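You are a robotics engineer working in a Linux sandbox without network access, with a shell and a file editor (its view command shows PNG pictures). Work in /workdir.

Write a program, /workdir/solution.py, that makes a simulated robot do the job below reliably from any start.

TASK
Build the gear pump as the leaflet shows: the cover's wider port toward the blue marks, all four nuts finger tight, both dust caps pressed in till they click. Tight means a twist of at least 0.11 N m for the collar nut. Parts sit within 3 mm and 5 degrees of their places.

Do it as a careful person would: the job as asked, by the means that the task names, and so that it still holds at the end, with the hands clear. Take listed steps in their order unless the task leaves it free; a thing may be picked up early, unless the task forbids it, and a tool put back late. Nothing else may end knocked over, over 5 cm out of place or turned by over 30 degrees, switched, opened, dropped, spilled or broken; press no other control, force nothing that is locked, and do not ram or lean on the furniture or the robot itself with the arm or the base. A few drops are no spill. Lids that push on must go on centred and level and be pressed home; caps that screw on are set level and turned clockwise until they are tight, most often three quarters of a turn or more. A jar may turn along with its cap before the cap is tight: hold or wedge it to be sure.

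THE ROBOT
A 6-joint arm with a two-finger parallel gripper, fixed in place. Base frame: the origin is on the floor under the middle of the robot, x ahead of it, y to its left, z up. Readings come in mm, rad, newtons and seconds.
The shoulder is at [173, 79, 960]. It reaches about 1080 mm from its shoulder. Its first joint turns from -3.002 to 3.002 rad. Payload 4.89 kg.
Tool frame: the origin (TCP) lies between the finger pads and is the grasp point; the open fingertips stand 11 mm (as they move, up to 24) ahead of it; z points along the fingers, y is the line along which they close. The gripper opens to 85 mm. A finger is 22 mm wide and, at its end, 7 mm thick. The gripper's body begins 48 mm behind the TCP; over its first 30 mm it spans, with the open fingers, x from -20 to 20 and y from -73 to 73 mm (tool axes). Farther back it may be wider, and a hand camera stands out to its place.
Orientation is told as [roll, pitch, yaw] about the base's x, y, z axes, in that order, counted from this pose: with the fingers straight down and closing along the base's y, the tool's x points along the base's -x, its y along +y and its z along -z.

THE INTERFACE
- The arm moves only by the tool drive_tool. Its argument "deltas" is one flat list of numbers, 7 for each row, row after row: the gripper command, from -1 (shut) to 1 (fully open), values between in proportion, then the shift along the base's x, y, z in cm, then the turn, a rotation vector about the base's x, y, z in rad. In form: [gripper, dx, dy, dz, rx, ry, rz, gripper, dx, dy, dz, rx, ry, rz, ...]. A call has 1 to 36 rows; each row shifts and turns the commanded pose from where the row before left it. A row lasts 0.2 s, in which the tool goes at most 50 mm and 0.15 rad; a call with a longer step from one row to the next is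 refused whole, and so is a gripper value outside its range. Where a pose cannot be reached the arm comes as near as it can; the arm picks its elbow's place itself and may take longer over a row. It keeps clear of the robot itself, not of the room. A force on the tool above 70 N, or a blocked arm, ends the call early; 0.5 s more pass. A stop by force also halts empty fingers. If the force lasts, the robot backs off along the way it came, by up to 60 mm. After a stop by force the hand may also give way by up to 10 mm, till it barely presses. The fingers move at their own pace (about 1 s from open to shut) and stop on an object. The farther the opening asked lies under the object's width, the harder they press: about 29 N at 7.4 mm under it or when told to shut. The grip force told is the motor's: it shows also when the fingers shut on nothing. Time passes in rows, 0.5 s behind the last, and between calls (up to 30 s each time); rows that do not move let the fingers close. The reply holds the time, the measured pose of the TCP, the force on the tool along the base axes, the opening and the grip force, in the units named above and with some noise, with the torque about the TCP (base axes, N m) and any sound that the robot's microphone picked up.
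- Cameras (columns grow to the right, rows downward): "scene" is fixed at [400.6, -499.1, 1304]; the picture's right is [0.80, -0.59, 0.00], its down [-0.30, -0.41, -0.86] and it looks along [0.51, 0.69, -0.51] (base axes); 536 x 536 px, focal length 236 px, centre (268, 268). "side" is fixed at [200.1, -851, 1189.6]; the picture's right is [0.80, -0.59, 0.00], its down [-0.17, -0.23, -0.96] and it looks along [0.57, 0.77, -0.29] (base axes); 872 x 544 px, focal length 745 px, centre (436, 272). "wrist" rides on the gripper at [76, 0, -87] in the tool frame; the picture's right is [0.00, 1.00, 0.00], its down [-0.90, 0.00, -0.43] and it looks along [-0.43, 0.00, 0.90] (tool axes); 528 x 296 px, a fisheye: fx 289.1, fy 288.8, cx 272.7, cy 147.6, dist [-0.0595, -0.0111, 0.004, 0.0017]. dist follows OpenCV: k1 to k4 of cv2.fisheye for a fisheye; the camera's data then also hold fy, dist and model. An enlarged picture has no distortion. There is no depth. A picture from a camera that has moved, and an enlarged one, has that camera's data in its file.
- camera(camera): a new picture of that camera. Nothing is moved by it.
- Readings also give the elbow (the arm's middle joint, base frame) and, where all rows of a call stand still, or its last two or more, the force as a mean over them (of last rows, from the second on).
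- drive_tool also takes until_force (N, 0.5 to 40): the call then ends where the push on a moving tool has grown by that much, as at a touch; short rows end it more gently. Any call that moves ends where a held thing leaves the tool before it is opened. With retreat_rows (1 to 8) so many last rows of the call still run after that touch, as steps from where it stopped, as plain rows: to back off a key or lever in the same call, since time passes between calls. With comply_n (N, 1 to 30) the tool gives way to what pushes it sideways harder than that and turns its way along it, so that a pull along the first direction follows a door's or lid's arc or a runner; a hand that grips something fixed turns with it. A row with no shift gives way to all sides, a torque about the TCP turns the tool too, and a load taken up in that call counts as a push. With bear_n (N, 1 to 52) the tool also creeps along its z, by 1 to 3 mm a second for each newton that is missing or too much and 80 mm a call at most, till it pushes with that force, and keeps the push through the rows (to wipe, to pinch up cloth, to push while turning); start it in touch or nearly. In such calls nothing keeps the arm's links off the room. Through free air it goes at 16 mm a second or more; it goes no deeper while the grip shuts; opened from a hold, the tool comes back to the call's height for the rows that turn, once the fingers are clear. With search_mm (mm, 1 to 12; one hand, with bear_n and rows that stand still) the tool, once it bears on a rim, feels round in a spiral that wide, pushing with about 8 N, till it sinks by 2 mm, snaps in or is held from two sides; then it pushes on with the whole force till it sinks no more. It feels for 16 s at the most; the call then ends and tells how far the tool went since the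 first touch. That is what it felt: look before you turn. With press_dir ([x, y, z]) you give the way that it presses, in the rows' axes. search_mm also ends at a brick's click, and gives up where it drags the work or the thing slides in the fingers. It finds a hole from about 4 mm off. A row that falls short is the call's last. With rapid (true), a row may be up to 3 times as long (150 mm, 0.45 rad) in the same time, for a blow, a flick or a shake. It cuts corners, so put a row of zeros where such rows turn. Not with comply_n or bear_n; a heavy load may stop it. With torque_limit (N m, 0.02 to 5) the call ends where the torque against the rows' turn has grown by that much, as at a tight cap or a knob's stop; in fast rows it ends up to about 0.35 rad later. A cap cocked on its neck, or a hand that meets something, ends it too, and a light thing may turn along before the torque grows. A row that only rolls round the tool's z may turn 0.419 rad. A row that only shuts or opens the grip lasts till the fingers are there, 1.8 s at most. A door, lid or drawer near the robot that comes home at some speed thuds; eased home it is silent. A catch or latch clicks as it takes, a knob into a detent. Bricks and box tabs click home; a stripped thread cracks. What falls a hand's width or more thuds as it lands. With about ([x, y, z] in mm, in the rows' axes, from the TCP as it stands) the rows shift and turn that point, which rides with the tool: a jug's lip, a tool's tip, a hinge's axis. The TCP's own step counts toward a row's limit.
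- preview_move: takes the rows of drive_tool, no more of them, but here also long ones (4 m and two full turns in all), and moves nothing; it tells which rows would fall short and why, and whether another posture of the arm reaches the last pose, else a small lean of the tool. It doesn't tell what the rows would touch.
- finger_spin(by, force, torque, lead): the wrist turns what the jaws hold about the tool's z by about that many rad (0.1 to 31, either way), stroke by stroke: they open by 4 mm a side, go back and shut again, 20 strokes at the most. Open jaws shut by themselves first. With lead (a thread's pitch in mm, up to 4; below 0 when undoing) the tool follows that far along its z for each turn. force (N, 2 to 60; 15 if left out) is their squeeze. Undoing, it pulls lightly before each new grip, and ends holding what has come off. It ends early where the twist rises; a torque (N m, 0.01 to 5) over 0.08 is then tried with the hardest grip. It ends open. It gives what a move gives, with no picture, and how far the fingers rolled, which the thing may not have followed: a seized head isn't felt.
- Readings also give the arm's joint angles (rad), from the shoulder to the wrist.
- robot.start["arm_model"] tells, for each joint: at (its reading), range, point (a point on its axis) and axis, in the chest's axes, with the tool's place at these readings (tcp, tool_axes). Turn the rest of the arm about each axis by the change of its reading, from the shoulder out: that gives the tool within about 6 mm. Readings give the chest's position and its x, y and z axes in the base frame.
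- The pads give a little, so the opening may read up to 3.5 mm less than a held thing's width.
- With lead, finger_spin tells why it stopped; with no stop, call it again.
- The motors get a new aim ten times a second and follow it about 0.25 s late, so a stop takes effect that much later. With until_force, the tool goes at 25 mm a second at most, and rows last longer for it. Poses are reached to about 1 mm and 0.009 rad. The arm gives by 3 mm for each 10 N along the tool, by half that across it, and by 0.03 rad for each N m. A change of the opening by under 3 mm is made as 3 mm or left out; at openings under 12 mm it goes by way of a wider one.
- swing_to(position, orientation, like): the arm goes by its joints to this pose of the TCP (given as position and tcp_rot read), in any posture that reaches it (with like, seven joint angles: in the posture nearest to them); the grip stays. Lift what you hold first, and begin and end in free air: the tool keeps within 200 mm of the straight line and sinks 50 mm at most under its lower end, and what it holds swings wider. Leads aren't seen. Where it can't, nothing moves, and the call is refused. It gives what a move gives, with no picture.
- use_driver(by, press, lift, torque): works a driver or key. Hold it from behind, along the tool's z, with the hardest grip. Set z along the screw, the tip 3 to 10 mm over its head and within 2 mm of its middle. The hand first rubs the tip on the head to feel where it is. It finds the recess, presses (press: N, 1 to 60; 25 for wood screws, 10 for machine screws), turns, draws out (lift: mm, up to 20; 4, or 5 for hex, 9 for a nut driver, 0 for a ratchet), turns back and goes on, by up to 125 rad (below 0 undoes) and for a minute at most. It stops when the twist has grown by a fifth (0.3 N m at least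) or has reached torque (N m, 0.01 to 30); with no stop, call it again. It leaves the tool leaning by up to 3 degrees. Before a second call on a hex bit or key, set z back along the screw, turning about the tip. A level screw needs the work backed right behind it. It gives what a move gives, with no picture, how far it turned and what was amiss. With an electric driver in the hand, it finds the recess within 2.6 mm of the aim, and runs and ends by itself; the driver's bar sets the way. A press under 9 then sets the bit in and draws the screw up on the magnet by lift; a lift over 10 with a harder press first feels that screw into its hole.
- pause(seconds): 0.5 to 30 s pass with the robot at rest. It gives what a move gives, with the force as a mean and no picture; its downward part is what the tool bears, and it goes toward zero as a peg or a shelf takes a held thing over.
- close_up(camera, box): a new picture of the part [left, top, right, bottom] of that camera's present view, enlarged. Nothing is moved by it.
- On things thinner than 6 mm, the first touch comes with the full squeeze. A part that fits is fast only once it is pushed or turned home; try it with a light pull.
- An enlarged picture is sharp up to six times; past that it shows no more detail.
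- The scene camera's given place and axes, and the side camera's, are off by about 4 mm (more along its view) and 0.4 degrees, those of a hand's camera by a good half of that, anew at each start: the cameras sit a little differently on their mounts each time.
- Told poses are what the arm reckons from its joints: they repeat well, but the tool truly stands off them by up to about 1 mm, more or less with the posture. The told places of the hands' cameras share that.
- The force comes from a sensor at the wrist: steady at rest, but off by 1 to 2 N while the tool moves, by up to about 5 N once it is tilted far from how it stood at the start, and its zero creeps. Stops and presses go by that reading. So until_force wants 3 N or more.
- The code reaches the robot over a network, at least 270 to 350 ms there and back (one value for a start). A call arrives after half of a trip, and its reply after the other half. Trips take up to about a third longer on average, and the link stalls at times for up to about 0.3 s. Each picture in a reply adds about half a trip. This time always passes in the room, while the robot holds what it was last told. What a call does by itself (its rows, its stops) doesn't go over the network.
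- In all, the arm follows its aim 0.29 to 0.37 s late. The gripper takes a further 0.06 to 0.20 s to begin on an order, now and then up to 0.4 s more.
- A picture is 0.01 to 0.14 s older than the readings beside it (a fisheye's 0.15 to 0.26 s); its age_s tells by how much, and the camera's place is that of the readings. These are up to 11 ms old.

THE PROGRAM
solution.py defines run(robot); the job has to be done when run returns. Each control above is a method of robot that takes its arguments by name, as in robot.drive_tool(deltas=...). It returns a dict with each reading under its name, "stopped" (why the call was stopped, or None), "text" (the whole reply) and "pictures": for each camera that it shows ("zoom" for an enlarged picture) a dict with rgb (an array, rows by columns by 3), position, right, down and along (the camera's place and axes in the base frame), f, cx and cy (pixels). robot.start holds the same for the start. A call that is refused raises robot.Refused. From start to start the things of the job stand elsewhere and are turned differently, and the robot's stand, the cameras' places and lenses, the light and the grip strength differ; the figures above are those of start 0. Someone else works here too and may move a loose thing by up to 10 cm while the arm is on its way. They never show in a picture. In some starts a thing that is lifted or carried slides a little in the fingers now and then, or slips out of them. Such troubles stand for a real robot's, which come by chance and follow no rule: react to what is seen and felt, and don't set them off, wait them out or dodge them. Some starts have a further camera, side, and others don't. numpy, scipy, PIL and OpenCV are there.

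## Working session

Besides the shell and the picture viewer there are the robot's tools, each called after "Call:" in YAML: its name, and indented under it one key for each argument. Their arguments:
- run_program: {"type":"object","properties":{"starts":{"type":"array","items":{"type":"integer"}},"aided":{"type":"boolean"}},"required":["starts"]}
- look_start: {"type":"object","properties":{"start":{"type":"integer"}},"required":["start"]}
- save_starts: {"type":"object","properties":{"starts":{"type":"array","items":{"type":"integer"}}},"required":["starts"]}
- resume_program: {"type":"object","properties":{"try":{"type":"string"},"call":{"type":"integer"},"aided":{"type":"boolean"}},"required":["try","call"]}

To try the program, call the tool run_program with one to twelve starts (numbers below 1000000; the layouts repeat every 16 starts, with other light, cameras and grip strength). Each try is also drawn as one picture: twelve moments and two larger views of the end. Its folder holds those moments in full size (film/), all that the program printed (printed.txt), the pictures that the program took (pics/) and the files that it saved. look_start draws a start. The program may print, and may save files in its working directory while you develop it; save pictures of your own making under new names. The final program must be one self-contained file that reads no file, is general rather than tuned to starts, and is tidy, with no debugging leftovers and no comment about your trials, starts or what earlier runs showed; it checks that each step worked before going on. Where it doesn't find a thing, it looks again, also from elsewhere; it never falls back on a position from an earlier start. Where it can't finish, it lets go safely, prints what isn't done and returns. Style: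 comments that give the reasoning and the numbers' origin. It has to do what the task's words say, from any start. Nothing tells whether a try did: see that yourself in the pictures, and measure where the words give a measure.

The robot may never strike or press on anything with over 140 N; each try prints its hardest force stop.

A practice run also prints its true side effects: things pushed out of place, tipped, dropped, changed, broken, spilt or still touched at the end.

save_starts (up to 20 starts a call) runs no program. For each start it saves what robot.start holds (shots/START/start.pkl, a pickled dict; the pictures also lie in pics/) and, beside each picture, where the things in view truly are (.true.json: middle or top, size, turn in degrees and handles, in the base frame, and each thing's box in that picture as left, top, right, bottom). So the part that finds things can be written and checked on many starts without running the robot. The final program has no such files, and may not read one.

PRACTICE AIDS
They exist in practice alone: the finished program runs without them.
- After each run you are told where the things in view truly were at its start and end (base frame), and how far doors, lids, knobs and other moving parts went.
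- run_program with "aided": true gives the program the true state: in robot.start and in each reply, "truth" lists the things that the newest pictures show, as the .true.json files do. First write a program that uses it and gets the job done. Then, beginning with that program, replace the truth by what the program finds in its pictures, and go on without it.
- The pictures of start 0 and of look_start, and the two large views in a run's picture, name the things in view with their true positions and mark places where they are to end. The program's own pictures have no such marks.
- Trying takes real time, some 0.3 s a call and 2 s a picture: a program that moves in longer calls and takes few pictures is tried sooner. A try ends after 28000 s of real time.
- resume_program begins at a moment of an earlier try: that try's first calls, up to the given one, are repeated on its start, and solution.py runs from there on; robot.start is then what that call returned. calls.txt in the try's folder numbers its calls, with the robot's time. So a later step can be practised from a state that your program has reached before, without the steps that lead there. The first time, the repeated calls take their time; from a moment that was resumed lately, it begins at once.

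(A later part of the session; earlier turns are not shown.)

```bash
cd /workdir && cat src/e_scene.py
```

```text
# ------------------------------------------------------------------------------------ the bench

class Grid:
    """Square cells over the part of the bench that the arm can reach."""
    CELL = 2.0

    def __init__(self, low, high):
        self.low, self.size = np.array(low[:2]), tuple(((high - low)[:2] / self.CELL).astype(int))

    def blank(self, kind=np.uint8):
        return np.zeros(self.size[::-1], kind)

    def cells(self, points):
        cells = np.round((points[..., :2] - self.low) / self.CELL).astype(int)
        return np.clip(cells, 0, np.array(self.size) - 1)

    def read(self, image, point):
        return image[tuple(self.cells(point)[::-1])]

    def point(self, cell, z=BENCH):
        return np.r_[self.low + self.CELL * np.array(cell), z]

    def spread(self, view, image, z):
        """What a picture without distortion shows of each cell, were the bench at height z."""
        lens = np.array([[view.focal[0], 0, view.centre[0]], [0, view.focal[1], view.centre[1]], [0, 0, 1]])
        plane = np.c_[self.CELL * X, self.CELL * Y, self.point((0, 0), z) - view.eye]
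        return cv2.warpPerspective(image, lens @ view.frame[:3, :3].T @ plane, self.size,
                                   flags=cv2.INTER_NEAREST | cv2.WARP_INVERSE_MAP)


def resting(kind, rest, point, yaw):
    return pose((point[0], point[1], BENCH), turn(Z * yaw)) @ kind.rests[rest]


def yaws(kind, rest, step):
    """The turns on the bench that give different looks, so spaced that no edge moves over `step` mm."""
    period = kind.period if rest != "lying" else np.pi if kind.reversible else 2 * np.pi
    reach = length(kind.shape.half) if rest != "lying" else kind.shape.radius
    return np.linspace(0, period, max(1, int(np.ceil(period * reach / step))), endpoint=False)


def slack(kind, rest, shift, yaw):
    """The spread of a fit for a thing that keeps its height and tilt."""
    return [shift, shift, 0.3, 0, 0, yaw if kind.period or rest in ("lying", "askew") else 0]


def best_views(thing, views, solids, count=3, apart=False):
    """The nearest pictures that show most of the thing; with `apart`, from well different sides."""
    rays = np.array([view.eye - thing.middle for view in views])
    worth = np.array([view.shows(thing.points(60), solids) ** 3 for view in views]) / length(rays)
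    chosen = []
    while len(chosen) < count and worth.max() > 0:
        k = worth.argmax()
        chosen.append(views[k])
        worth *= [np.clip(angle_between(ray, rays[k]) / 0.6, 0.1, 1) if apart else 1 for ray in rays]
        worth[k] = 0
    return chosen


def likeness(thing, views, solids):
    """How well a thing's silhouette fills a patch of its own colour with green all round it."""
    inner, outer = np.zeros(6), np.zeros(6)
    for view in views:
        scale = view.scale(thing.middle)
        near = [other for other in solids if length(other.middle - thing.middle) < 200]
        unknown = ~view.silhouette([block for other in near for block in other.blocks], 2 + scale)
        ring = view.silhouette(thing.blocks, 3 + 4 * scale) & ~view.silhouette(thing.blocks, 2 + scale)
        inner += np.bincount(view.colours[view.silhouette(thing.blocks, 0) & unknown], minlength=6)
        outer += np.bincount(view.colours[ring & unknown], minlength=6)
    if inner[GREEN:].sum() < 30:  # it stands in or before a known thing, where only its edges can tell
        return 0.8
    inner, outer = inner / inner[GREEN:].sum(), outer / max(outer[GREEN:].sum(), 1)
    # Steel walls mirror the bench, and a hull takes in the gaps of teeth: up to 40 % of it may be green.
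    filled = min(1, (1 - inner[GREEN]) / (0.6 if thing.kind.colour == GREY else 0.95))
    return max(0, filled - outer[GREY:].sum()) * min(1, inner[thing.kind.colour] / 0.35)


class Survey:
    """Tells from a set of pictures what lies where on the bench, the large things first."""

    def __init__(self, views, grid, known=()):
        self.views, self.grid, self.things = views, grid, []
        self.colours = [view.colours.copy() for view in views]
        self.shares = {}
        green = cv2.erode((self.share(0)[GREEN] > 0.5).astype(np.uint8), disc(8))
        self.top = grid.blank()
        if green.any():
            cv2.fillConvexPoly(self.top, cv2.convexHull(cv2.findNonZero(green)), 1)
        # No part is 130 mm wide: where so much is not green, there is the leaflet or the floor.
        self.elsewhere = cv2.morphologyEx((self.share(0)[GREEN] < 0.3).astype(np.uint8), cv2.MORPH_OPEN, disc(32))
        for _ in range(2):  # back into the corners that the opening has rounded
            self.elsewhere = cv2.dilate(self.elsewhere, disc(7)) & (self.share(0)[GREEN] < 0.3)
        self.bench = self.top & (1 - cv2.dilate(self.elsewhere, disc(1)))
        for thing in known:
            self.accept(thing)

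    def share(self, height):
        """For each colour and cell, the share of the pictures that show it there at that height."""
        if height not in self.shares:
            votes = np.zeros((6, *self.grid.size[::-1]), np.uint8)
            for view, colours in zip(self.views, self.colours):
                votes += self.grid.spread(view, colours, BENCH + height) == np.arange(6)[:, None, None]
            self.shares[height] = votes / np.maximum(votes[GREEN:].sum(axis=0), 1).astype(np.float32)
        return self.shares[height]

    def accept(self, thing):
        """From now on the thing's pixels are explained and speak for nothing else."""
        self.things.append(thing)
        self.shares = {}
        for view, colours in zip(self.views, self.colours):
            colours[view.silhouette(thing.blocks, 2)] = UNSEEN

    def hints(self, kind, rest, count):
        """Places and turns where a patch of the kind's size and colour stands out from the green."""
        body = carry(kind.rests[rest], kind.shape.filling)
        # Steel walls mirror the bench, so the patch is sought at the top of the highest wide section.
        layers = np.arange(0, body[:, 2].max(), 5) + 5
        sections = [body[(body[:, 2] < z) & (body[:, 2] > z - 7)] for z in layers]
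        sizes = np.array([len(np.unique(np.round(section[:, :2] / 3), axis=0)) for section in sections])
        k = np.flatnonzero(sizes >= 0.7 * sizes.max())[-1]
        body, share = sections[k], self.share(min(layers[k], np.round(body[:, 2].max() / 5) * 5))
        own = 0 if kind is FIXTURE else 0.75  # the fixture is of several colours
        patches = ((1 - own) * share[GREY:].sum(axis=0) + own * share[kind.colour]) * self.bench
        coarse = max(1, int(kind.shape.half.min() / 11))  # cells to one: large things need less detail
        patches, cell = cv2.blur(patches, (coarse, coarse))[::coarse, ::coarse], coarse * Grid.CELL
        half = int(length(body[:, :2]).max() / cell) + 6
        best, best_yaw = np.zeros_like(patches), np.zeros_like(patches)
        for yaw in yaws(kind, rest, 9):
            inner = np.zeros((2 * half + 1,) * 2, np.float32)
            cells = np.round(body @ turn(Z * yaw).T / cell).astype(int) + half
            inner[cells[:, 1], cells[:, 0]] = 1
            inner = cv2.morphologyEx(inner, cv2.MORPH_CLOSE, disc(1))
            ring = cv2.dilate(inner, disc(5)) - cv2.dilate(inner, disc(2))
            score = cv2.filter2D(patches, -1, inner / inner.sum() - ring / ring.sum())
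            best_yaw[score > best] = yaw
            best = np.maximum(best, score)
        for _ in range(count):
            _, score, _, at = cv2.minMaxLoc(best)
            if score < 0.27:
                return
            cv2.circle(best, at, int(length(body[:, :2]).max() / cell * 0.7) + 3, 0, -1)
            yield resting(kind, rest, self.grid.point(coarse * np.array(at)), best_yaw[at[::-1]])

    def examine(self, kind, rest, frame, count, reach):
        """The thing that best fits the best `count` pictures within `reach` of a pose."""
        views = best_views(Thing(kind, frame), self.views, self.things, count)
        return recognise(kind, rest, frame, views, reach, self.things) if views else Thing(kind, frame, rest)

    def find(self, wanted, rests=("standing",), count=3, spare=3):
        """Accept the best fitting things, up to the wanted number of each kind, from `spare` hints more."""
        found = [self.examine(kind, rest, frame, count, 5 + kind.shape.radius / 4)
                 for kind, number in wanted.items() if number
                 for rest in rests if rest in kind.rests for frame in self.hints(kind, rest, number + spare)]
        for thing in sorted(found, key=lambda thing: -thing.support):
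            if thing.support > 0.45 and wanted[thing.kind] and self.grid.read(self.bench, thing.middle):
                if not any(overlap(thing, other) for other in self.things):
                    wanted = {**wanted, thing.kind: wanted[thing.kind] - 1}
                    self.accept(thing)

    def racked(self, rack):
        """The things that stand in the rack.  They tell which way round it is, as its outline does not."""
        ways = []
        for _ in range(2):
            rack.frame = rack.frame @ HALF_TURN
            ways.append((rack.frame, [self.examine(kind, "standing", rack.frame @ pose((x, 0, foot)), 4, 2)
                                      for kind, x, foot in RACK_HOLES]))
        rack.frame, things = max(ways, key=lambda way: sum(thing.edges for thing in way[1]))
        return [thing for thing in things if thing.edges > 0.28]  # against wood, colours tell nothing

    def clutter(self, foot):
        """Corners of blocks that enclose what is no known thing, such as the leaflet and the tin."""
        def patches(mask):
            for edge in cv2.findContours(mask, cv2.RETR_EXTERNAL, cv2.CHAIN_APPROX_SIMPLE)[0]:
                corners = np.array([self.grid.point(c) for c in cv2.boxPoints(cv2.minAreaRect(edge))])
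                yield corners, *sorted(np.diff(corners[:3], axis=0), key=length)

        taken = (self.share(4)[GREY:].sum(axis=0) > 0.7) * cv2.erode(self.top, disc(3))
        taken = cv2.morphologyEx(taken, cv2.MORPH_OPEN, disc(2))
        # Few things stand taller than they are wide.
        blocks = [corners + Z * (length(short) + 8) for corners, short, _ in patches(taken * (1 - self.elsewhere))]
        for corners, short, long in patches(cv2.morphologyEx(taken * self.elsewhere, cv2.MORPH_OPEN, disc(10))):
            if length(long) < 280:
                blocks.append(corners + Z * 140)
                continue
            # Only the leaflet is this long.  It leans away from the arm and rises 1.3 mm to the mm.
            back = short / length(short) * np.sign(short @ (corners[0] - foot))
            front = corners[np.argsort(corners @ back)[:2]]
            blocks += [np.vstack([front + back * (depth - 3), front + back * (depth + 10)])
                       + Z * (15 + 1.4 * (depth + 10)) for depth in range(0, 170, 10)]
        return blocks


def overlap(thing, other):
    points = carry(inverse(other.frame) @ thing.frame, thing.shape.filling)
    same = other.kind is not FIXTURE and length(thing.middle - other.middle) < 8
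    return same or other.shape.contains(points).mean() > 0.15


def recognise(kind, rest, frame, views, reach, solids):
    """Search the first picture within `reach` of a pose, then fit the best finds to all pictures."""
    period = kind.period if rest != "lying" else 2 * np.pi
    turns = yaws(kind, rest, 2.5)
    if period >= np.pi:  # a long thing's direction is known, but not which end is which
        turns = turns[np.abs(wrap(turns, np.pi)) < 0.25]
    middle = carry(frame, kind.shape.middle)
    frames = [nudged(frame, np.r_[0, 0, 0, Z * yaw], middle) for yaw in turns]
    found = [Thing(kind, frame, rest)]
    frames = [frame for _, frame in views[0].search(kind.shape, frames, reach, solids)]
    if kind.shape in TELLTALES and rest == "standing":
        frames += [frame @ HALF_TURN for frame in frames]
    for frame in frames:
        frame, support = fit(kind.shape, frame, views, slack(kind, rest, 3, 0.08), solids)
        found.append(Thing(kind, frame, rest, support))
    best = max(found, key=lambda thing: thing.support)
    if len(views) > 1:  # far pictures disagree by up to 1 mm, so each judges the pose that suits it best
        best.support = np.mean([fit(kind.shape, best.frame, [view], slack(kind, rest, 0.7, 0), solids,
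                                    reaches=(1.2, 0.7))[1] for view in views])
    best.edges, best.support = best.support, np.sqrt(best.support * likeness(best, views, solids))
    return best


class Hunt:
    """Finds a part, however it lies, by what has changed between pictures from the same places."""
    CELL = 2.5

    def __init__(self, kind, solids):
        self.kind, self.solids, self.views, self.evidence = kind, solids, [], []
        self.body = kind.shape.filling[RANDOM.choice(len(kind.shape.filling), 70)] - kind.shape.middle
        points = np.vstack([carry(thing.frame, thing.shape.filling) for thing in solids])
        self.low = points.min(axis=0) - 2 * self.CELL
        cells = ((points - self.low) / self.CELL).astype(int)
        self.taken = np.zeros(cells.max(axis=0) + 2, bool)
        self.taken[tuple(cells.T)] = True

    def compare(self, view, old, then):
        """Weigh how each pixel speaks for the part.  `then` lists the things known in the old picture."""
        def cover(things, border=2.0):
            return view.silhouette([block for thing in things for block in thing.blocks], border)

        gone, come = [t for t in then if t not in self.solids], [t for t in self.solids if t not in then]
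        known = cover(self.solids)
        fresh = np.maximum(view.changes(old), cover(gone) & ~known)
        fresh *= np.select([view.colours == self.kind.colour, view.colours == GREEN], [1.0, 0.15], 0.6)
        # A known thing also changes with the shadows and mirror images of what has come or gone.
        fresh[known & (cover(gone, 30) | cover(come, 30) & (view.colours == GREY))] *= 0.35
        fresh[cover(come) | (view.colours == UNSEEN)] = 0
        # Less its surroundings, so that a patch counts only if it is of the part's size.
        wide = 1.5 * self.kind.shape.half.min() * view.scale(view.onto(view.centre, BENCH + DECK))
        fresh = fresh.astype(np.float32)
        self.evidence.append(cv2.GaussianBlur(fresh, (0, 0), 1.5) - cv2.blur(fresh, (int(4 * wide),) * 2))
        self.views.append(view)

    def within(self, points):
        """Which of the points lie in a known thing."""
        cells = np.clip(((points - self.low) / self.CELL).astype(int), 0, np.array(self.taken.shape) - 1)
        return self.taken[tuple(cells.T)].T

    def worth(self, points):
        """For each row of points, the mean evidence in the pictures that show it.  None may be in a thing."""
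        total, count = 0, 0.7
        for view, evidence in zip(self.views, self.evidence):
            pixels = view.project(points)
            total, count = total + view.sample(evidence, pixels), count + view.inside(pixels)
        return total / count - (self.within(points) | (points[..., 2] < BENCH))

    def fills(self, middles, axes):
        """How well the part explains the evidence in each pose.  The lower ones are the likelier."""
        return self.worth(self.body @ axes.transpose(0, 2, 1) + middles[:, None]).mean(axis=1) \
            - 0.001 * (middles[:, 2] - BENCH)

    def guesses(self, places):
        """Poses, the best first: random ones at the likeliest places climb, while the worst drop out."""
        shape = self.kind.shape
        middles = places.reshape(-1, 3)[RANDOM.choice(np.argsort(self.worth(places), axis=None)[-1000:], 2000)]
        axes = Rotation.from_quat(RANDOM.normal(size=(2000, 4))).as_matrix()
        for size in np.geomspace(0.5, 0.015, 36):
            tries = max(5, 1500 // len(axes))
            steps = RANDOM.normal(0, size, (tries, len(axes), 6)) * (np.arange(tries) > 0)[:, None, None]
            middles = (middles + steps[..., :3] * shape.radius / 2).reshape(-1, 3)
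            axes = (turn(steps[..., 3:].reshape(-1, 3)).reshape(tries, -1, 3, 3) @ axes).reshape(-1, 3, 3)
            scores = self.fills(middles, axes).reshape(tries, -1)
            keep = np.argsort(-scores.max(axis=0))[:max(int(0.8 * scores.shape[1]), 24)]
            keep += scores.argmax(axis=0)[keep] * scores.shape[1]
            middles, axes = middles[keep], axes[keep]
        return [pose(middle - turned @ shape.middle, turned) for middle, turned in zip(middles, axes)]

    def judged(self, thing):
        fill = self.fills(thing.middle[None], thing.frame[None, :3, :3])[0]
        thing.support = np.sqrt(max(fill, 0) * thing.edges)
        return thing

    def find(self, places):
        """The part as it best fits both the evidence and the pictures' edges."""
        kind, shape, frames = self.kind, self.kind.shape, self.guesses(places)
        views = best_views(Thing(kind, frames[0]), self.views, self.solids, 4, apart=True)
        if not views:
            return Thing(kind, frames[0])

        def fitted(frame, state):
            frame = nudged(frame, state, carry(frame, shape.middle), frame[:3, :3])
            frame, edges = fit(shape, frame, views, [3, 3, 3, 0.2, 0.2, 0.2], self.solids,
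                               reaches=np.geomspace(1 + shape.radius / 10, 0.8, 6))
            return self.judged(Thing(kind, frame, "askew", edges))

        # A silhouette hardly tells one end from the other, nor a gear's teeth from its gaps.
        flips = [np.r_[0, 0, 0, v] for v in (0 * X, np.pi * X, Z * min(kind.period / 2, np.pi), np.pi * Y)]
        found = [fitted(frame, flips[k % 4]) for k, frame in enumerate(frames)]
        for count in (3, 2):
            found = sorted(found, key=lambda thing: -thing.support)[:count]
            found += [fitted(thing.frame, flip + RANDOM.normal(0, 1, 6) * np.repeat([1, 1.5 / shape.radius], 3))
                      for thing in found for flip in flips + flips[:1] * 2]
        best = max(found, key=lambda thing: thing.support)
        rested = [recognise(kind, rest, resting(kind, rest, best.middle, yaw), views, 10, self.solids)
                  for rest in kind.rests for yaw in np.arange(0, 3, 0.45 if rest == "lying" or kind in PLATES else 3)]
        rested = max(map(self.judged, rested), key=lambda thing: thing.support)
        # A plain rest has less freedom to fit; with nothing near to lean on, it is all but certain.
        leans = self.within(best.points(100)[:, None] + lattice((-4, -4, -4), (4, 4, 0), 4)).any()
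        floats = not leans and best.bottom > BENCH + 6
        return best if best.support > rested.support * (1.1 if leans else 1.5) and not floats else rested


def room(clouds, blocks, cell, enough, radius=0.0):
    """For each cloud of points or balls, the mm it keeps from the blocks (at most `enough`); -1 if it touches.

    A block counts from the bench up to its highest corner, so the way straight up is as clear.
    """
    result = np.full(len(clouds), -1.0)
    low = clouds[..., :2].min(axis=(0, 1)) - enough - radius
    size = ((clouds[..., :2].max(axis=(0, 1)) + enough + radius - low) / cell).astype(int) + 2
    heights = np.zeros(size[::-1], np.float32)
    for block in sorted(blocks, key=lambda block: block[:, 2].max()):
        corners = cv2.convexHull(np.round((block[:, :2] - low) / cell * 8).astype(np.int32))
        cv2.fillConvexPoly(heights, corners, float(block[:, 2].max()), shift=3)
    if radius:
        ticks = np.arange(-(radius // cell), radius // cell + 1) * cell
        rise = radius ** 2 - ticks ** 2 - ticks[:, None] ** 2
        heights = grey_dilation(heights, footprint=rise >= 0, structure=np.sqrt(np.abs(rise)))
    column, row = np.round((clouds[..., :2] - low) / cell).astype(int).transpose(2, 0, 1)
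    free = clouds[..., 2].min(axis=1) > BENCH
    for step in range(int(enough / cell) + 1):
        free &= (clouds[..., 2] > heights[row, column] + 0.3 * step * cell).all(axis=1)
        result[free] = step * cell
        heights = cv2.dilate(heights, np.ones((3, 3), np.uint8) if step % 2 else disc(1))
    return result
```

```bash
cd /workdir && cat src/f_cell.py src/g_grips.py
```

```text
# ------------------------------------------------------------------- knowing the bench, moving

CEILING = BENCH + 420  # for the TCP: well over the leaflet, and any higher the arm loses much of its reach


class Trouble(Exception):
    """A step did not go as planned.  The text says what was seen or felt; `thing` is now in doubt."""

    def __init__(self, text, thing=None):
        super().__init__(text)
        self.thing = thing


class Missing(Trouble):
    """A part is nowhere to be seen."""


class Cell:
    """The arm, and what it knows of the bench."""

    def __init__(self, robot):
        self.robot, self.arm = robot, Arm(robot)
        self.grid = Grid(self.arm.foot - (150, 1150, 0), self.arm.foot + 1200)
        self.fixture, self.rack, self.bench = None, None, None
        self.loose, self.built, self.clutter = [], [], []
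        self.held = None  # a thing with its pose in the tool frame
        self.memory = []  # pictures, each with the things that were known to be there
        self.surveys = 0

    def solids(self, *without):
        return [t for t in (self.fixture, self.rack, *self.built, *self.loose) if t and t not in without]

    def bulk(self, tools, opening):
        """Points on the hand and on the held part at each pose."""
        points = [lattice(low, high, 4 if high[2] > -20 else 7) for low, high in hand_boxes(opening)]
        points = np.vstack(points + ([self.held.points(400)] if self.held else []))
        return points @ tools[:, :3, :3].transpose(0, 2, 1) + tools[:, None, :3, 3]

    def room(self, tools, opening, without=(), cell=1.0, enough=8):
        """The room that the arm and its load keep at each pose; -1 if they touch, -2 if out of reach."""
        tools, result = np.asarray(tools), np.full(len(tools), -2.0)
        spines, reached = self.arm.kinematics.spines(tools) if len(tools) else (None, result > 0)
        if reached.any():
            blocks = self.clutter + [block for thing in self.solids(*without) for block in thing.blocks]
            result[reached] = np.minimum(room(self.bulk(tools[reached], opening), blocks, cell, enough),
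                                         room(spines[reached], blocks, 6, enough + 5, LINK_RADIUS))
        return result

    def outward(self, frame):
        return heading(frame[:3, 3] - self.arm.foot)

    def distance(self, thing):
        """From the arm's foot.  Straight down the fingers reach 920 mm, and leaning 1080 mm."""
        return length((thing.middle - self.arm.foot)[:2])

    def arc(self, start, end):
        """Poses between two, round the arm's foot, so that the wrist never passes its end stop."""
        def polar(tool):
            joints = self.arm.kinematics.solve([tool])[0][0]
            wound = joints[0] - joints[6]  # about the hand's yaw, but it also tells which way round
            yaw = wound + wrap(heading(tool[:3, 1]) - np.pi / 2 - wound)
            return np.r_[self.outward(tool), length((tool[:3, 3] - self.arm.foot)[:2]), tool[2, 3], yaw,
                         turn_vector(hand_axes(yaw).T @ tool[:3, :3])]
        a, b = polar(start), polar(end)
        count = int(np.ceil(max(length(end[:3, 3] - start[:3, 3]) / 36, length((b - a)[3:]) / 0.11, 1)))
        return [pose(self.arm.foot + level(p[0]) * p[1] + Z * (p[2] - BENCH), hand_axes(p[3]) @ turn(p[4:]))
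                for p in np.linspace(a, b, count + 1)]

    def within_reach(self, tools):
        """The poses, each drawn toward the arm as far as it takes to reach it."""
        tools = np.array(tools)
        for _ in range(25):
            short = ~self.arm.kinematics.solve(tools)[1]
            if not short.any():
                break
            tools[short, :3, 3] -= [8 * level(self.outward(tool)) for tool in tools[short]]
        return tools

    def travel(self, goal, opening=None):
        """Up, across at a height that clears everything by 16 mm, and down to the goal."""
        arm = self.arm
        width = arm.opening if opening is None else max(opening, arm.opening)
        ends = np.array([arm.aim, goal])
        way = self.arc(arm.aim, shifted(goal, Z * (arm.aim[2, 3] - goal[2, 3])))

        def across(heights):
            return self.within_reach([shifted(tool, Z * (z - tool[2, 3])) for tool, z in zip(way, heights)])

        # Any loose thing may have been moved into the way, so the tallest one sets the least height.
        tallest = max([25] + [thing.top - BENCH for thing in self.loose if thing.on_bench])
        hang = (ends[:, 2, 3] - self.bulk(ends, width)[..., 2].min(axis=1)).max()
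        heights = np.full(len(way), BENCH + tallest + 12 + hang)
        heights[[0, -1]] = np.maximum(heights[0], ends[:, 2, 3])
        for lift in (15, 15, 15, 20, 20, 25, 30, 40, 50, 0):
            # A part is carried low and at half speed, so that it does not fly far should it slip.
            path = across(maximum_filter1d(np.minimum(heights, CEILING), 3 if self.held else 2 * len(way) + 1))
            blocked = self.room(path, width, cell=4, enough=16) < 16
            if not blocked.any():
                break
            heights[blocked] = path[blocked, 2, 3] + lift
        # The arm follows late and cuts corners, so it gets a row's rest at each.
        self.move(path[0], *path, path[-1], goal, opening=opening, stride=22 if self.held else 40, rest=1)
        arm.trim_aim()

    def move(self, *goals, **options):
        if not self.arm.go(*goals, **options):
            raise Trouble(f"a move ended early: {self.arm.reply['stopped'] or 'the arm did not get there'}")

    def vantage(self, point, distance, swivel, slant, tilt=0.0):
        """The pose that shows a point from `distance`, `slant` off the vertical."""
        yaw = heading(point - self.arm.foot) + swivel
        axes = hand_axes(yaw, tilt)
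        eye = point + distance * (Z * np.cos(slant) - level(yaw) * np.sin(slant))
        return pose(eye - axes @ self.arm.mount[:3, 3], axes)

    def overview(self):
        """Pictures of all the bench in reach, from three rings of places 480 mm over it."""
        arm, scene = self.arm, self.robot.start["pictures"]["scene"]
        scene = View(scene, arm.told(scene))

        def on_bench(point):
            pixels = scene.project(point + lattice((-120, -120, 0), (120, 120, 0), 20))
            pixels = pixels[scene.inside(pixels)].astype(int)
            return (scene.colours[pixels[:, 1], pixels[:, 0]] == GREEN).sum() > 40

        views = []
        for radius, step, tilt in ((350, 0.6, 0.0), (550, 0.45, 0.0), (730, 0.37, 0.1)):
            # Each new survey stands between the places of the last, to see what those had hidden.
            bearings = [a for a in (np.arange(-6, 7) + 0.5 * (self.surveys % 2)) * step
                        if abs(a) < 2.3 and on_bench(arm.foot + level(a) * (radius + 150))]
            if bearings and self.outward(arm.aim) > np.mean(bearings):
                bearings.reverse()
            for bearing in bearings:
                axes = hand_axes(bearing, tilt)
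                eye = arm.foot + level(bearing) * radius + Z * 480
                self.travel(pose(eye - axes @ arm.mount[:3, 3], axes), opening=0)
                # Two halves, short of the corners where the fisheye shows little detail.
                views += [arm.zoom(np.array(box) * np.tile(arm.lens["rgb"].shape[1::-1], 2))
                          for box in ((0.18, 0.02, 0.55, 0.68), (0.48, 0.02, 0.85, 0.68))]
        self.surveys += 1
        return views

    def calibrate(self, guess):
        """Measure the fixture and how the camera truly sits on the hand.  Returns the pictures."""
        arm, shape, middle = self.arm, FIXTURE.shape, guess[:3, 3]
        tools = [self.vantage(middle, 270, *way) for way in (
            (-1.3, 0.3), (-0.7, 0.05, -0.3), (-0.7, 0.75, 0.4), (0, 0.3),
            (0.7, 0.75, 0.4), (0.7, 0.05, -0.3), (1.3, 0.3))]
        found, views, matches = {}, [], []
        for tool in itertools.compress(tools, self.room(tools, 0, cell=4, enough=24) >= 24):
            self.travel(tool)
            view = arm.picture(middle - Z * 10, 110)
            found[view] = view.search(shape, [guess], 10, best=1)[0][1]
        # From afar the blue marks may have been hidden.
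        way = HALF_TURN if sum(view.shows_reversed(shape, found[view], ()) for view in found) > 1 else np.eye(4)
        for view in found:
            frame, support = fit(shape, found[view] @ way, [view], [3, 3, 3, 0.01, 0.01, 0.02])
            if support > 0.45:
                views.append(view)
                matches.append(view.match(shape, frame, 0.8))
        if len(views) < 3:
            raise Missing("the fixture is not plain to see from close by")

        def misses(state):
            for view in views:
                view.frame = view.tool @ arm.mount @ pose(state[6:9], turn(state[9:]))
            placed = nudged(guess @ way, state, middle)
            return np.concatenate([view.misses(placed, found) for view, found in zip(views, matches)])

        state, spread = np.zeros(12), np.array([5, 5, 0.3, 0, 0, 0.03, 2, 2, 2, 0.006, 0.006, 0.006])
        for tolerance in (10, 3, 1, 0.6):
            state = settle(misses, np.concatenate([m[3] for m in matches]), state, spread, tolerance)
        arm.mount = arm.mount @ pose(state[6:9], turn(state[9:]))
        self.fixture = Thing(FIXTURE, nudged(guess @ way, state, middle))
        return views

    def add_parts(self, survey, wanted):
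        """Add to the loose parts what the survey shows of the missing ones."""
        def missing(kind):
            return wanted[kind] - sum(thing.kind is kind and thing not in self.built for thing in survey.things)

        for thing in survey.racked(self.rack) if self.rack else ():
            if missing(thing.kind):
                survey.accept(thing)
        for group, usual in ((PLATES, ("standing",)), (SHAFTS, ("standing", "lying")),
                             ((NARROW, NUT, *CAPS), ("standing", "lying")), ((PIN,), ("lying",))):
            for rests, spare in ((usual, 3), (usual, 12), (("inverted",), 6)):
                survey.find({kind: missing(kind) for kind in group}, rests, spare=spare)
        self.loose = [thing for thing in survey.things if thing.kind.width and thing not in self.built]

    def survey(self, wanted):
        """Find the loose parts anew: `wanted` tells how many there are of each kind."""
        views, near = self.overview(), []
        if not self.fixture:
            first = Survey(views, self.grid)
            first.find({FIXTURE: 1}, count=1)
            if not first.things:
                raise Missing("the fixture is not to be seen")
            self.clutter = first.clutter(self.arm.foot) + first.things[0].blocks
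            near = self.calibrate(first.things[0].frame)
            for view in views + near:
                view.frame = view.tool @ self.arm.mount
        survey = Survey(views, self.grid, [self.fixture, *self.built])
        survey.find({RACK: 1})
        self.rack = next((thing for thing in survey.things if thing.kind is RACK), None)
        self.add_parts(survey, wanted)
        self.bench = survey.bench
        self.clutter = survey.clutter(self.arm.foot) + [carry(self.fixture.frame, bolt) for bolt in BOLTS]
        self.memory = self.memory or [(view, self.solids()) for view in views + near]

    def remember_pump(self):
        """Keep and return pictures of the pump as it now stands, to tell later what has fallen onto it."""
        top = self.fixture.frame[:3, 3] + Z * 45
        self.memory = [(view, things) for view, things in self.memory if not set(things) & set(self.built)]
        tools = [self.vantage(top, 240, *way) for way in ((-1.1, 0.4), (0, 0.3), (1.1, 0.4))]
        for tool in self.within_reach(tools):
            self.travel(tool, opening=0)
            self.memory.append((self.arm.picture(top, 80), self.solids()))
        return [view for view, _ in self.memory[-len(tools):]]

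    def seek(self, kind, place, reach):
        """Add the part to the loose ones if it is found within `reach` of a place."""
        place, span, hunt = np.r_[place[:2], BENCH], np.array([reach, reach, 0]), Hunt(kind, self.solids())
        for old, things in self.memory:
            if old.inside(old.project(place + lattice(-span / 2, span / 2, 40))).sum() > 3:
                if length(self.arm.aim[:3, 3] - old.tool[:3, 3]) > 2:
                    self.travel(old.tool, opening=0)
                hunt.compare(self.arm.zoom(old.picture["box"]), old, things)
        if not hunt.views:
            return False
        # It may lie as high as the studs' tips, but is likelier to lie low.
        places = place + span * RANDOM.uniform(-1, 1, (400, 1000, 3))
        places[..., 2] += (DECK + STUD_TOP + 15) * RANDOM.random((400, 1000)) ** 2
        thing = hunt.find(places)
        # Pictures in which nothing has changed give under 0.15.
        if thing.support > 0.25 and self.grid.read(self.bench, thing.middle):
            self.loose.append(thing)
        return thing in self.loose


# ---------------------------------------------------------------------------------------- grips

PAD = 11.0  # half the width of a finger's pad


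class Grip:
    """The tool's pose in a part's frame.  `cost` tells how much less it is liked, in mm of room."""

    def __init__(self, tip, axes, width, cost):
        self.frame, self.width, self.cost = pose(tip - fingertip(width) * axes[:, 2], axes), width, cost


def likes(kind, frame, rest="standing"):
    """The poses in which a part looks and fits the same as in this one."""
    if rest == "lying":
        middle = kind.shape.middle
        return [frame] + [frame @ nudged(np.eye(4), np.r_[0, 0, 0, np.pi * Y], middle)] * kind.reversible
    return [frame @ pose(axes=turn(Z * yaw)) for yaw in np.arange(0, 6.28, kind.period or np.pi / 12)]


def upright_grips(kind):
    """The grips from above with which a standing part can be built in.

    A slight tilt or shift gets round neighbours and adds reach, 2.5 mm for each 0.01 rad.  A nut is
    turned about the tool's axis, so it allows little.  A shaft can be taken at any turn to its teeth.
    """
    tilts = np.array([0, 1, -1, 2, -2]) * (0.02 if kind is NUT else 0.06)
    shifts = (0, 3.5, -3.5) if kind in (NARROW, *CAPS) else (0,)
    turns = np.arange(6) * TOOTH / 6 if kind in SHAFTS else (0, np.pi) if kind is COVER else (0,)
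    return [Grip(Z * (kind.tips + PAD * abs(np.sin(tilt))) + level(yaw) * shift, hand_axes(yaw, tilt), kind.width,
                 (150 if kind is NUT else 15) * abs(tilt) + 0.15 * abs(shift))
            for tilt in tilts for shift in shifts for yaw in turns]


def grips_in(kind, axes, frames, more=0):
    """Grips in these axes: on each section the one with most of it under the pads, and `more` at random.

    The pads reach 1.5 mm past where they touch, better 3.5 mm, and stay 0.8 mm off any wider section.
    With the part at any of the frames, they stay 1.3 mm over the bench.
    """
    walls = [wall @ axes for wall in kind.shape.walls]
    whole, cell = np.vstack(walls), 0.5
    xs, zs = (np.arange(whole[:, k].min() - 12, whole[:, k].max() + 12, cell) for k in (0, 2))
    x, z = np.meshgrid(xs[:-1] + cell / 2, zs[1:])  # places for the middle of the pad's tip

    def covered(points, margin):
        marks = np.histogram2d(points[:, 2] - margin, points[:, 0], (zs, xs))[0] > 0
        return cv2.boxFilter(marks.cumsum(axis=0).astype(np.float32), -1, (int(2 * (PAD + margin) / cell) | 1, 1),
                             normalize=False, borderType=cv2.BORDER_CONSTANT)

    for section in walls + [whole] * (len(walls) > 1):
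        low, high = section[:, 1].min(), section[:, 1].max()
        sides = [section[np.abs(section[:, 1] - y) < 0.1] for y in (low, high)]
        share = np.minimum(*(covered(side, -1.5) for side in sides))
        share *= covered(whole[(whole[:, 1] < low - 0.3) | (whole[:, 1] > high + 0.3)], 0.8) == 0
        share *= z < zs[0] + 72  # the palm is that far behind the tips, less the 12 mm of this map's border
        for frame, dx, y in itertools.product(frames, (PAD, -PAD), (low - 12, high + 12)):
            share *= carry(frame, np.dstack([x + dx, 0 * x + y, z]) @ axes.T)[..., 2] > BENCH + 1.3
        if not share.any() or high - low > FULL_OPENING - 10:
            continue
        deep = np.mean([covered(sides[0], -depth) > 0 for depth in (2, 2.5, 3, 3.5)], axis=0)
        fullest = np.argmax((share > 0) * (2 + share / share.max() + deep - 0.02 * np.abs(x - sides[0][:, 0].mean())))
        for k in (fullest, *RANDOM.choice(np.flatnonzero(share), more)):
            tip = np.array([x.flat[k], (low + high) / 2, z.flat[k]])
            touch = sides[0][(np.abs(sides[0][:, 0] - tip[0]) < PAD) & (sides[0][:, 2] < tip[2])]
            # A contact under 12 mm long lets the part pivot, the more so the farther from its middle.
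            span = length(np.ptp(touch, axis=0))
            lever = length((touch.mean(axis=0) - kind.shape.middle @ axes)[::2])
            yield Grip(axes @ tip, axes, high - low, 0.4 * max(12 - span, 0) + 0.05 * lever + 2 - 2 * deep.flat[k])


@functools.cache
def shifting_grips(kind, rest, new_rest):
    """The grips, tilted by up to 55 degrees, that take a part from one rest on the bench to another."""
    grips, frames = [], [resting(kind, r, (0, 0), 0) for r in (rest, new_rest)]
    for yaw in np.arange(4) * np.pi / 2:
        for tilt in (0, 0.3, -0.3, 0.6, -0.6, 0.78, -0.78, 0.96, -0.96):
            axes = np.round(frames[0][:3, :3]).T @ hand_axes(yaw, tilt)
            lean = max(angle_between(frame[:3, :3] @ axes[:, 2], -Z) for frame in frames)
            grip = min(grips_in(kind, axes, frames), key=lambda grip: grip.cost, default=None) if lean < 1 else None
            if grip:
                grip.cost += 2 * lean + (kind is NUT and 14 < grip.width < 16)  # on its corners a nut may roll
                grips.append(grip)
    return grips


def any_grips(thing):
    """Grips for a part however it lies: by its ends or across it, the hand leaning by under 55 degrees."""
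    kind, up = thing.kind, thing.frame[2, :3]
    first = np.pi / 2 + (0 if kind.period else heading(up))
    for across in [Z] + [level(first + a) for a in np.arange(0, 3.14, kind.period or np.pi / 8)]:
        down = (up @ across) * across - up
        for tilt, y in itertools.product((0, 0.3, -0.3, 0.6, -0.6, 0.9, -0.9), (across, -across)):
            z = turn(across * tilt) @ down / max(length(down), 1e-9)
            if z @ up < -0.57:
                for grip in grips_in(kind, np.c_[np.cross(y, z), y, z], [thing.frame], 12):
                    grip.cost += 2 * angle_between(z, -up) + 4 * abs(up @ across)
                    yield grip


def way_out(tool):
    """The way, per mm of height, in which open fingers leave a part: upward, but along their pads."""
    way = Z - tool[2, 1] * tool[:3, 1]
    return way / way[2]
```

```bash
cd /workdir && cat src/h_handle.py
```

```text
# --------------------------------------------------------------------------- taking and setting

LIFT = 45.0  # takes a part out of the rack's deepest hole, of 34 mm, and open fingers off any part


class Plan:
    """Take the thing, seen as standing at `source`, with `gap` mm beside each pad, and set it at `target`."""

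    def __init__(self, thing, grip, source, gap, target):
        self.thing, self.grip, self.source, self.gap, self.target = thing, grip, source, gap, target


class Handler(Cell):
    """Looks closely at parts, picks them up and sets them down."""
    setbacks = 0  # in the present step

    def whim(self):
        """In mm of room.  Some chance keeps a plan that has failed from being made over and over."""
        return RANDOM.normal(0, 0.3 * min(self.setbacks, 4))

    def sticks(self):
        """Whether to stay with the simplest means, as it does unless there have been several setbacks."""
        return self.setbacks < 4 or RANDOM.random() < 0.6

    def view_of(self, thing, other_than=None):
        """A close picture of the thing from where least of it is hidden, and well aside from another."""
        points, others = thing.points(40), self.solids(thing)
        ways = [(thing.shape.radius + distance, swivel, 0.35 + tilt, tilt) for distance in (170, 250)
                for swivel in (0, 0.8, -0.8, 1.6, -1.6, 2.4, -2.4) for tilt in (0, 0.25, 0.5)]
        tools = [self.vantage(thing.middle, *way) for way in ways]
        worth = self.room(tools, self.arm.opening, cell=4, enough=16) / 4
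        if worth.max() < 0:
            raise Trouble(f"the camera does not get near the {thing.kind.name}", thing)
        worth[worth < 0] = -np.inf
        for k, (distance, swivel, _, tilt) in enumerate(ways):
            eye = carry(tools[k], self.arm.mount[:3, 3])
            hidden = np.any([other.hides(points, eye) for other in others], axis=0).mean()
            worth[k] -= 2 * hidden + distance / 300 + 0.1 * abs(swivel) + 0.3 * tilt
            if other_than:
                worth[k] += 2 * min(angle_between(eye - thing.middle, other_than.eye - thing.middle), 0.6)
        self.travel(tools[np.argmax(worth)])
        return self.arm.picture(thing.middle, thing.shape.radius + 20)

    def look(self, thing):
        """Tell from close by what the thing is and just how it lies."""
        if thing.rest == "askew":  # one picture cannot better the many that it was found in
            return thing
        view, others = self.view_of(thing), self.solids(thing)
        kinds = alike(thing.kind) if thing.on_bench and thing.rest == "standing" else [thing.kind]
        best = max((recognise(kind, thing.rest, thing.frame, [view], 10, others) for kind in kinds),
                   key=lambda found: found.support)
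        # Colours bear it out only against the bench, and even there not a pin, which mirrors the paint.
        if (best.support if thing.on_bench and thing.kind is not PIN else best.edges) < 0.5:
            raise Trouble(f"the {thing.kind.name} is not where it was", thing)
        self.loose[self.loose.index(thing)] = best
        return best

    def awkward(self, tool):
        """In mm of room.  Fingers that point back at the arm bring the hand near its forearm."""
        return 0.4 * abs(self.arm.kinematics.swivel(tool)) + 3 * max(0, -tool[:3, 2] @ level(self.outward(tool)))

    def ease(self, frames, grip, gap, thing, rise):
        """How easily the hand comes straight down, from `rise` mm, to grip a thing at each of these poses."""
        tools = np.array([frame @ grip.frame for frame in frames])
        spare = self.room(tools, grip.width + 2 * gap, [thing], enough=5)
        reached = self.arm.kinematics.solve([shifted(tool, Z * rise) for tool in tools])[1]
        return np.where(reached & (spare >= 1), spare - [self.awkward(tool) + self.whim() for tool in tools], -np.inf)

    def plan(self, thing, grips, targets, rise=LIFT):
        """The way to bring the thing to one of the targets that leaves the hand most room, or None."""
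        sources, best, best_worth = likes(thing.kind, thing.frame, thing.rest), None, -np.inf
        for grip in sorted(grips, key=lambda grip: grip.cost):
            if best_worth > 8.5 - grip.cost:  # of 10 at the most
                break
            taking = np.array([self.ease(sources, grip, gap, thing, LIFT) - cost for gap, cost in ((5, 0), (2.5, 2))])
            if taking.max() + 5 - grip.cost > best_worth:
                setting = self.ease(targets, grip, 3, thing, rise)
                if taking.max() + setting.max() - grip.cost > best_worth:
                    best_worth = taking.max() + setting.max() - grip.cost
                    narrow, k = np.unravel_index(taking.argmax(), taking.shape)
                    best = Plan(thing, grip, sources[k], (5, 2.5)[narrow], targets[setting.argmax()])
        return best

    def plan_any(self, thing):
        """A way to take the thing however it lies, with no thought of how it is then set down, or None."""
        plans = []
        for width, grips in itertools.groupby(sorted(any_grips(thing), key=lambda grip: grip.width),
                                              key=lambda grip: round(grip.width)):
            grips = list(grips)
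            tools = np.array([thing.frame @ grip.frame for grip in grips])
            for gap, cost in ((4, 0), (2, 1.5)):
                spare, fits = np.full(len(tools), 4.0), np.arange(len(tools))
                for rise in (0, 8, 16, 30, 60):
                    poses = [shifted(tool, way_out(tool) * rise) for tool in tools[fits]]
                    spare[fits] = np.minimum(spare[fits], self.room(poses, width + 2 * gap, [thing], enough=4))
                    fits = fits[spare[fits] >= 1]
                plans += [(spare[k] - grips[k].cost - cost - self.awkward(tools[k]) + self.whim(),
                           Plan(thing, grips[k], thing.frame, gap, None)) for k in fits]
        return max(plans, key=lambda item: item[0], default=(0, None))[1]

    def aimed(self, body, point):
        """The aim that brings a body on the tool to a point.  The hand's turn is left as it has landed."""
        return pose(point - self.arm.tool[:3, :3] @ body[:3, 3], self.arm.aim[:3, :3])

    def rise(self, way, force):
        """Move up, at the end of the arm's reach as nearly as it can.  False if the hand was held back."""
        self.arm.go(shifted(self.arm.aim, way), stride=6, until_force=force)
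        return not self.arm.reply["stopped"]

    def reach_round(self, thing, source, grip, gap):
        """Bring the open fingers round a thing.  Returns the tool's pose for the grip as last seen."""
        arm, tips, tool = self.arm, pose(Z * fingertip(grip.width)), source @ grip.frame
        way, rise = way_out(tool), thing.top + 25 - (tool @ tips)[2, 3]
        self.travel(shifted(tool, way * rise), opening=grip.width + 2 * gap)
        # A last look, since the thing may have been moved while the arm was on its way.
        view, others = arm.picture(thing.middle, thing.shape.radius + 8), self.solids(thing)
        if view.shows(thing.points(60), others) > 0.3:
            source, support = fit(thing.shape, source, [view], slack(thing.kind, thing.rest, 1.5, 0.05), others)
            if support < 0.35:
                raise Trouble(f"the {thing.kind.name} is not where it was", thing)
            tool = source @ grip.frame
        self.move(shifted(tool, way * (rise - 10)), rest=1)
        if not arm.go(self.aimed(tips, (tool @ tips)[:3, 3]), stride=5, rest=1, until_force=4):
            # Within the last 3 mm it is only what the thing lies on.
            if length((arm.tool - tool)[:3] @ tips[:, 3]) > 3:
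                raise Trouble(f"the fingers met something on the way to the {thing.kind.name}", thing)
            self.move(shifted(arm.aim, way), rest=1)
        return tool

    def take(self, plan):
        arm, thing, grip = self.arm, plan.thing, plan.grip
        off = inverse(self.reach_round(thing, plan.source, grip, plan.gap)) @ arm.tool
        # 8 mm under the width gives the full squeeze; the caps are soft and light, and need less.
        if not arm.go(arm.aim, opening=grip.width - (4 if thing.kind in CAPS else 8), rest=2):
            self.move(arm.aim, rest=2)  # a part that rolls between the pads levers the hand up a little
        if not (arm.holds and grip.width - 3.8 < arm.opening < grip.width + 2):
            trouble = Trouble(f"the fingers closed to {arm.opening} mm, not on the {thing.kind.name}", thing)
            self.move(arm.aim, opening=grip.width + 2 * plan.gap, rest=2)
            raise trouble
        # The pads centre the part and turn it to face them; along them it stays as it was.
        off = pose(off[:3, 3] * (1, 0, 1), turn(turn_vector(off) * Y))
        self.loose.remove(thing)
        self.held = Thing(thing.kind, inverse(grip.frame @ off))
        among_studs = self.fixture.top - thing.bottom if thing.rest == "askew" else 0
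        if not self.rise(Z * max(LIFT, among_studs), 15):
            raise Trouble(f"the {thing.kind.name} did not come up: {arm.reply['stopped']}")

    def check_held(self):
        """Measure how the part sits in the fingers.  If it slides, it does so downward."""
        arm, held = self.arm, self.held
        if not arm.holds:
            raise Trouble(f"the {held.kind.name} has left the fingers")
        frame = arm.tool @ held.frame
        view, axes = arm.picture(carry(frame, held.shape.middle), held.shape.radius + 10), arm.tool[:3, :3]
        best = 0
        for slide in (0, 3, 6, 9, 12):
            found, support = fit(held.shape, shifted(frame, -Z * slide), [view], [0.4, 0.3, 1.5, 0.004, 0.02, 0.01],
                                 self.solids(), axes)
            if support > best + 0.05:
                best, held.frame = support, inverse(arm.tool) @ found
            if best > 0.8:
                break
        if best < 0.5:
            raise Trouble(f"the {held.kind.name} has shifted in the fingers")

    def bring(self, target, rise):
        """Carry the held part to `rise` mm over its target."""
        above = shifted(target, Z * rise)
        self.travel(above @ inverse(self.held.frame))
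        self.check_held()
        self.move(above @ inverse(self.held.frame), rest=1)

    def lower(self, point, force):
        """Lower the held part's foot to a point, or until it pushes with that force."""
        self.arm.go(self.aimed(self.held.frame, point), stride=4, rest=1, until_force=force)
        if not self.arm.holds:
            raise Trouble(f"the {self.held.kind.name} has left the fingers")

    def let_go(self, height):
        arm = self.arm
        if arm.holds:
            self.move(arm.aim, opening=arm.opening + 7, rest=2)
        self.held = None
        if not self.rise(Z * height, 8):
            raise Trouble("the fingers caught on something as they rose")

    def spots(self, thing):
        """Free places on the bench, well within reach."""
        free = self.bench.copy()
        for block in self.clutter + [block for other in self.solids() for block in other.blocks]:
            cv2.fillConvexPoly(free, cv2.convexHull(self.grid.cells(block).astype(np.int32)), 0)
        clear = cv2.distanceTransform(free, cv2.DIST_L2, 5) * Grid.CELL
        places = self.grid.low + Grid.CELL * np.dstack(np.meshgrid(*map(np.arange, self.grid.size)))
        out = length(places - self.arm.foot[:2])
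        worth = np.minimum(clear, 90) - 0.04 * length(places - thing.middle[:2])
        worth[(clear < thing.shape.radius + 20) | (out < 500) | (out > 800)] = -np.inf
        spots = []
        while len(spots) < 3 and worth.max() > -np.inf:
            spots.append(places.reshape(-1, 2)[worth.argmax()])
            worth[length(places - spots[-1]) < 70] = -np.inf
        return spots

    def plan_shift(self, thing):
        """A plan that sets the thing on a free spot, upright or a step nearer to that, and its new rest."""
        spots = self.spots(thing)
        steps = {"standing": ["standing"], "lying": ["standing", "lying"], "inverted": ["lying"], "askew": []}
        for rest in steps[thing.rest] if spots else ():
            # Laid with its top end toward the arm, it is next taken with the fingers pointing outward.
            turns = (-0.5, 0, 0.5) if rest == "lying" else np.arange(12) * np.pi / 6
            targets = [resting(thing.kind, rest, spot, heading(self.arm.foot[:2] - spot) + yaw)
                       for spot in spots for yaw in turns]
            plan = self.plan(thing, shifting_grips(thing.kind, thing.rest, rest), targets)
            if plan:
                return plan, rest
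        return None, None

    def put_down(self):
        """Set the held part on a free spot just as it hangs.  Returns it as it was let go."""
        arm = self.arm
        thing = Thing(self.held.kind, arm.tool @ self.held.frame)
        lowest = self.bulk(arm.tool[None], arm.opening + 7)[..., 2].min()
        tools = [nudged(arm.tool, np.r_[spot - thing.middle[:2], BENCH + 12 - lowest,
                                        Z * (heading(spot - arm.foot[:2]) - self.outward(arm.tool))], thing.middle)
                 for spot in self.spots(thing)]
        if tools:
            self.travel(shifted(tools[np.argmax(self.room(tools, arm.opening + 7, cell=4, enough=24))], Z * 20))
            arm.go(shifted(arm.aim, -Z * 32), stride=3, rest=1, until_force=3)
        thing = Thing(self.held.kind, arm.tool @ self.held.frame)
        self.let_go(LIFT)
        return thing

    def plan_push(self, thing):
        """Where the shut fingers start and end to push the thing toward the arm or into the open, or None."""
        body, outward, tips = thing.points(400), self.outward(thing.frame), pose(Z * fingertip(0))
        blocks = self.clutter + [block for other in self.solids(thing) for block in other.blocks]
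        out = self.distance(thing)
        hands = [turn(level(outward - np.pi / 2) * lean) @ hand_axes(outward + swivel)
                 for lean, count in ((0, 8), (0.3, 4), (0.55, 2), (0.75, 2))
                 for swivel in np.arange(count) * 2 * np.pi / count]
        pads = np.vstack([lattice(*box, 3) for box in hand_boxes(0) if box[1][2] > 0]) - tips[:3, 3]
        found = []
        for way in map(level, outward + np.arange(12) * np.pi / 6):
            side, away, end = np.cross(Z, way), way @ level(outward), thing.middle + way * (60 + thing.shape.radius)
            slid = room(np.array([body + way * s + Z * 3 for s in (20, 40, 60)]), blocks, 2, 30)
            if slid.min() < 0 or not self.grid.read(self.bench, end) or out + 200 * away > 950:
                continue
            back = (body @ way)[np.abs((body - thing.middle) @ side) < 12].min()
            heights = {thing.bottom + 2.5, max(thing.top - 9, thing.bottom + 2.5)}
            for axes, z, aside in itertools.product(hands, heights, (0, 6, -6)):
                cloud = pads @ axes.T
                cloud[:, 2] += z - cloud[:, 2].min()
                front = (cloud @ way)[cloud[:, 2] < thing.top + 1].max()
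                tip = thing.middle + way * (back - front - 6 - thing.middle @ way) + side * aside
                start = pose(np.r_[tip[:2], z - (pads @ axes[2]).min()], axes) @ inverse(tips)
                worth = 0.1 * slid[-1] - 6 * (out > 850) * away - 0.05 * (z - thing.bottom) - 0.2 * abs(aside)
                found.append((worth - 2 * angle_between(axes[:, 2], -Z) - self.awkward(start) + self.whim(),
                              start, shifted(start, way * 60)))
        reached = self.arm.kinematics.solve([start for _, start, _ in found])[1] if found else ()
        for _, start, end in sorted(itertools.compress(found, reached), key=lambda item: -item[0]):
            if self.room([start, shifted(start, Z * 40)], 0, enough=2).min() >= 1:
                if self.room(np.linspace(start, end, 6), 0, [thing], enough=2).min() >= 1:
                    return start, end
        return None

    def push(self, thing):
        """Push the thing 6 cm along the bench.  Returns where it was, or None if there is no way to."""
        arm, (start, end) = self.arm, self.plan_push(thing) or (None, None)
        if start is None:
            return None
        self.travel(shifted(start, Z * 40), opening=0)
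        if arm.go(start, stride=4, rest=1, until_force=4):
            arm.go(end, stride=5, until_force=25)
        arm.go(shifted(arm.tool, (start - end)[:3, 3] / 10), stride=6)
        self.rise(Z * LIFT, 25)
        self.loose.remove(thing)
        return thing

    def lift_out(self, thing):
        """Take the thing however it lies and put it down.  Returns it as let go, or None if there is no way to."""
        plan = self.plan_any(thing)
        if not plan:
            return None
        self.take(plan)
        return self.put_down()

    def shift(self, thing):
        """Bring the thing a step nearer to standing free; if nothing gets at it, one of its neighbours."""
        for other in sorted(self.loose, key=lambda other: length(other.middle - thing.middle)):
            if length(other.middle - thing.middle) > thing.shape.radius + 70:
                break
            plan, rest = self.plan_shift(other)
            if plan and self.sticks():
                self.take(plan)
                self.bring(plan.target, 25)
                self.lower(plan.target[:3, 3] - Z * 1.0, 3)
                self.let_go(LIFT)
                self.loose.append(Thing(other.kind, plan.target, rest))
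                return
            # What lies plainly on the bench is pushed rather than gripped badly, if the fingers get behind it.
            if (other.rest == "askew" or self.distance(other) > 980) == self.sticks():
                left = self.lift_out(other) or self.push(other)
            else:
                left = self.push(other) or self.lift_out(other)
            if left and not self.seek(left.kind, left.middle, 170):
                raise Trouble(f"the {left.kind.name} is not to be seen where it was left", left)
            if left:
                return
        raise Trouble(f"the hand finds no way to take the {thing.kind.name}", thing)

    def get_clear(self):
        """Rise and empty the fingers.  Returns the part that they held, as it was last known."""
        arm, held = self.arm, self.held
        lost, arm.aim = held and Thing(held.kind, arm.tool @ held.frame), arm.tool
        if held and arm.holds and self.rise(Z * 80, 20):
            return self.put_down()
        if arm.holds:  # the part is stuck, or was not yet lifted
            arm.go(arm.aim, opening=arm.opening + 7, rest=2)
        self.held = None
        self.rise(way_out(arm.tool) * 30, 20)
        return lost
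```

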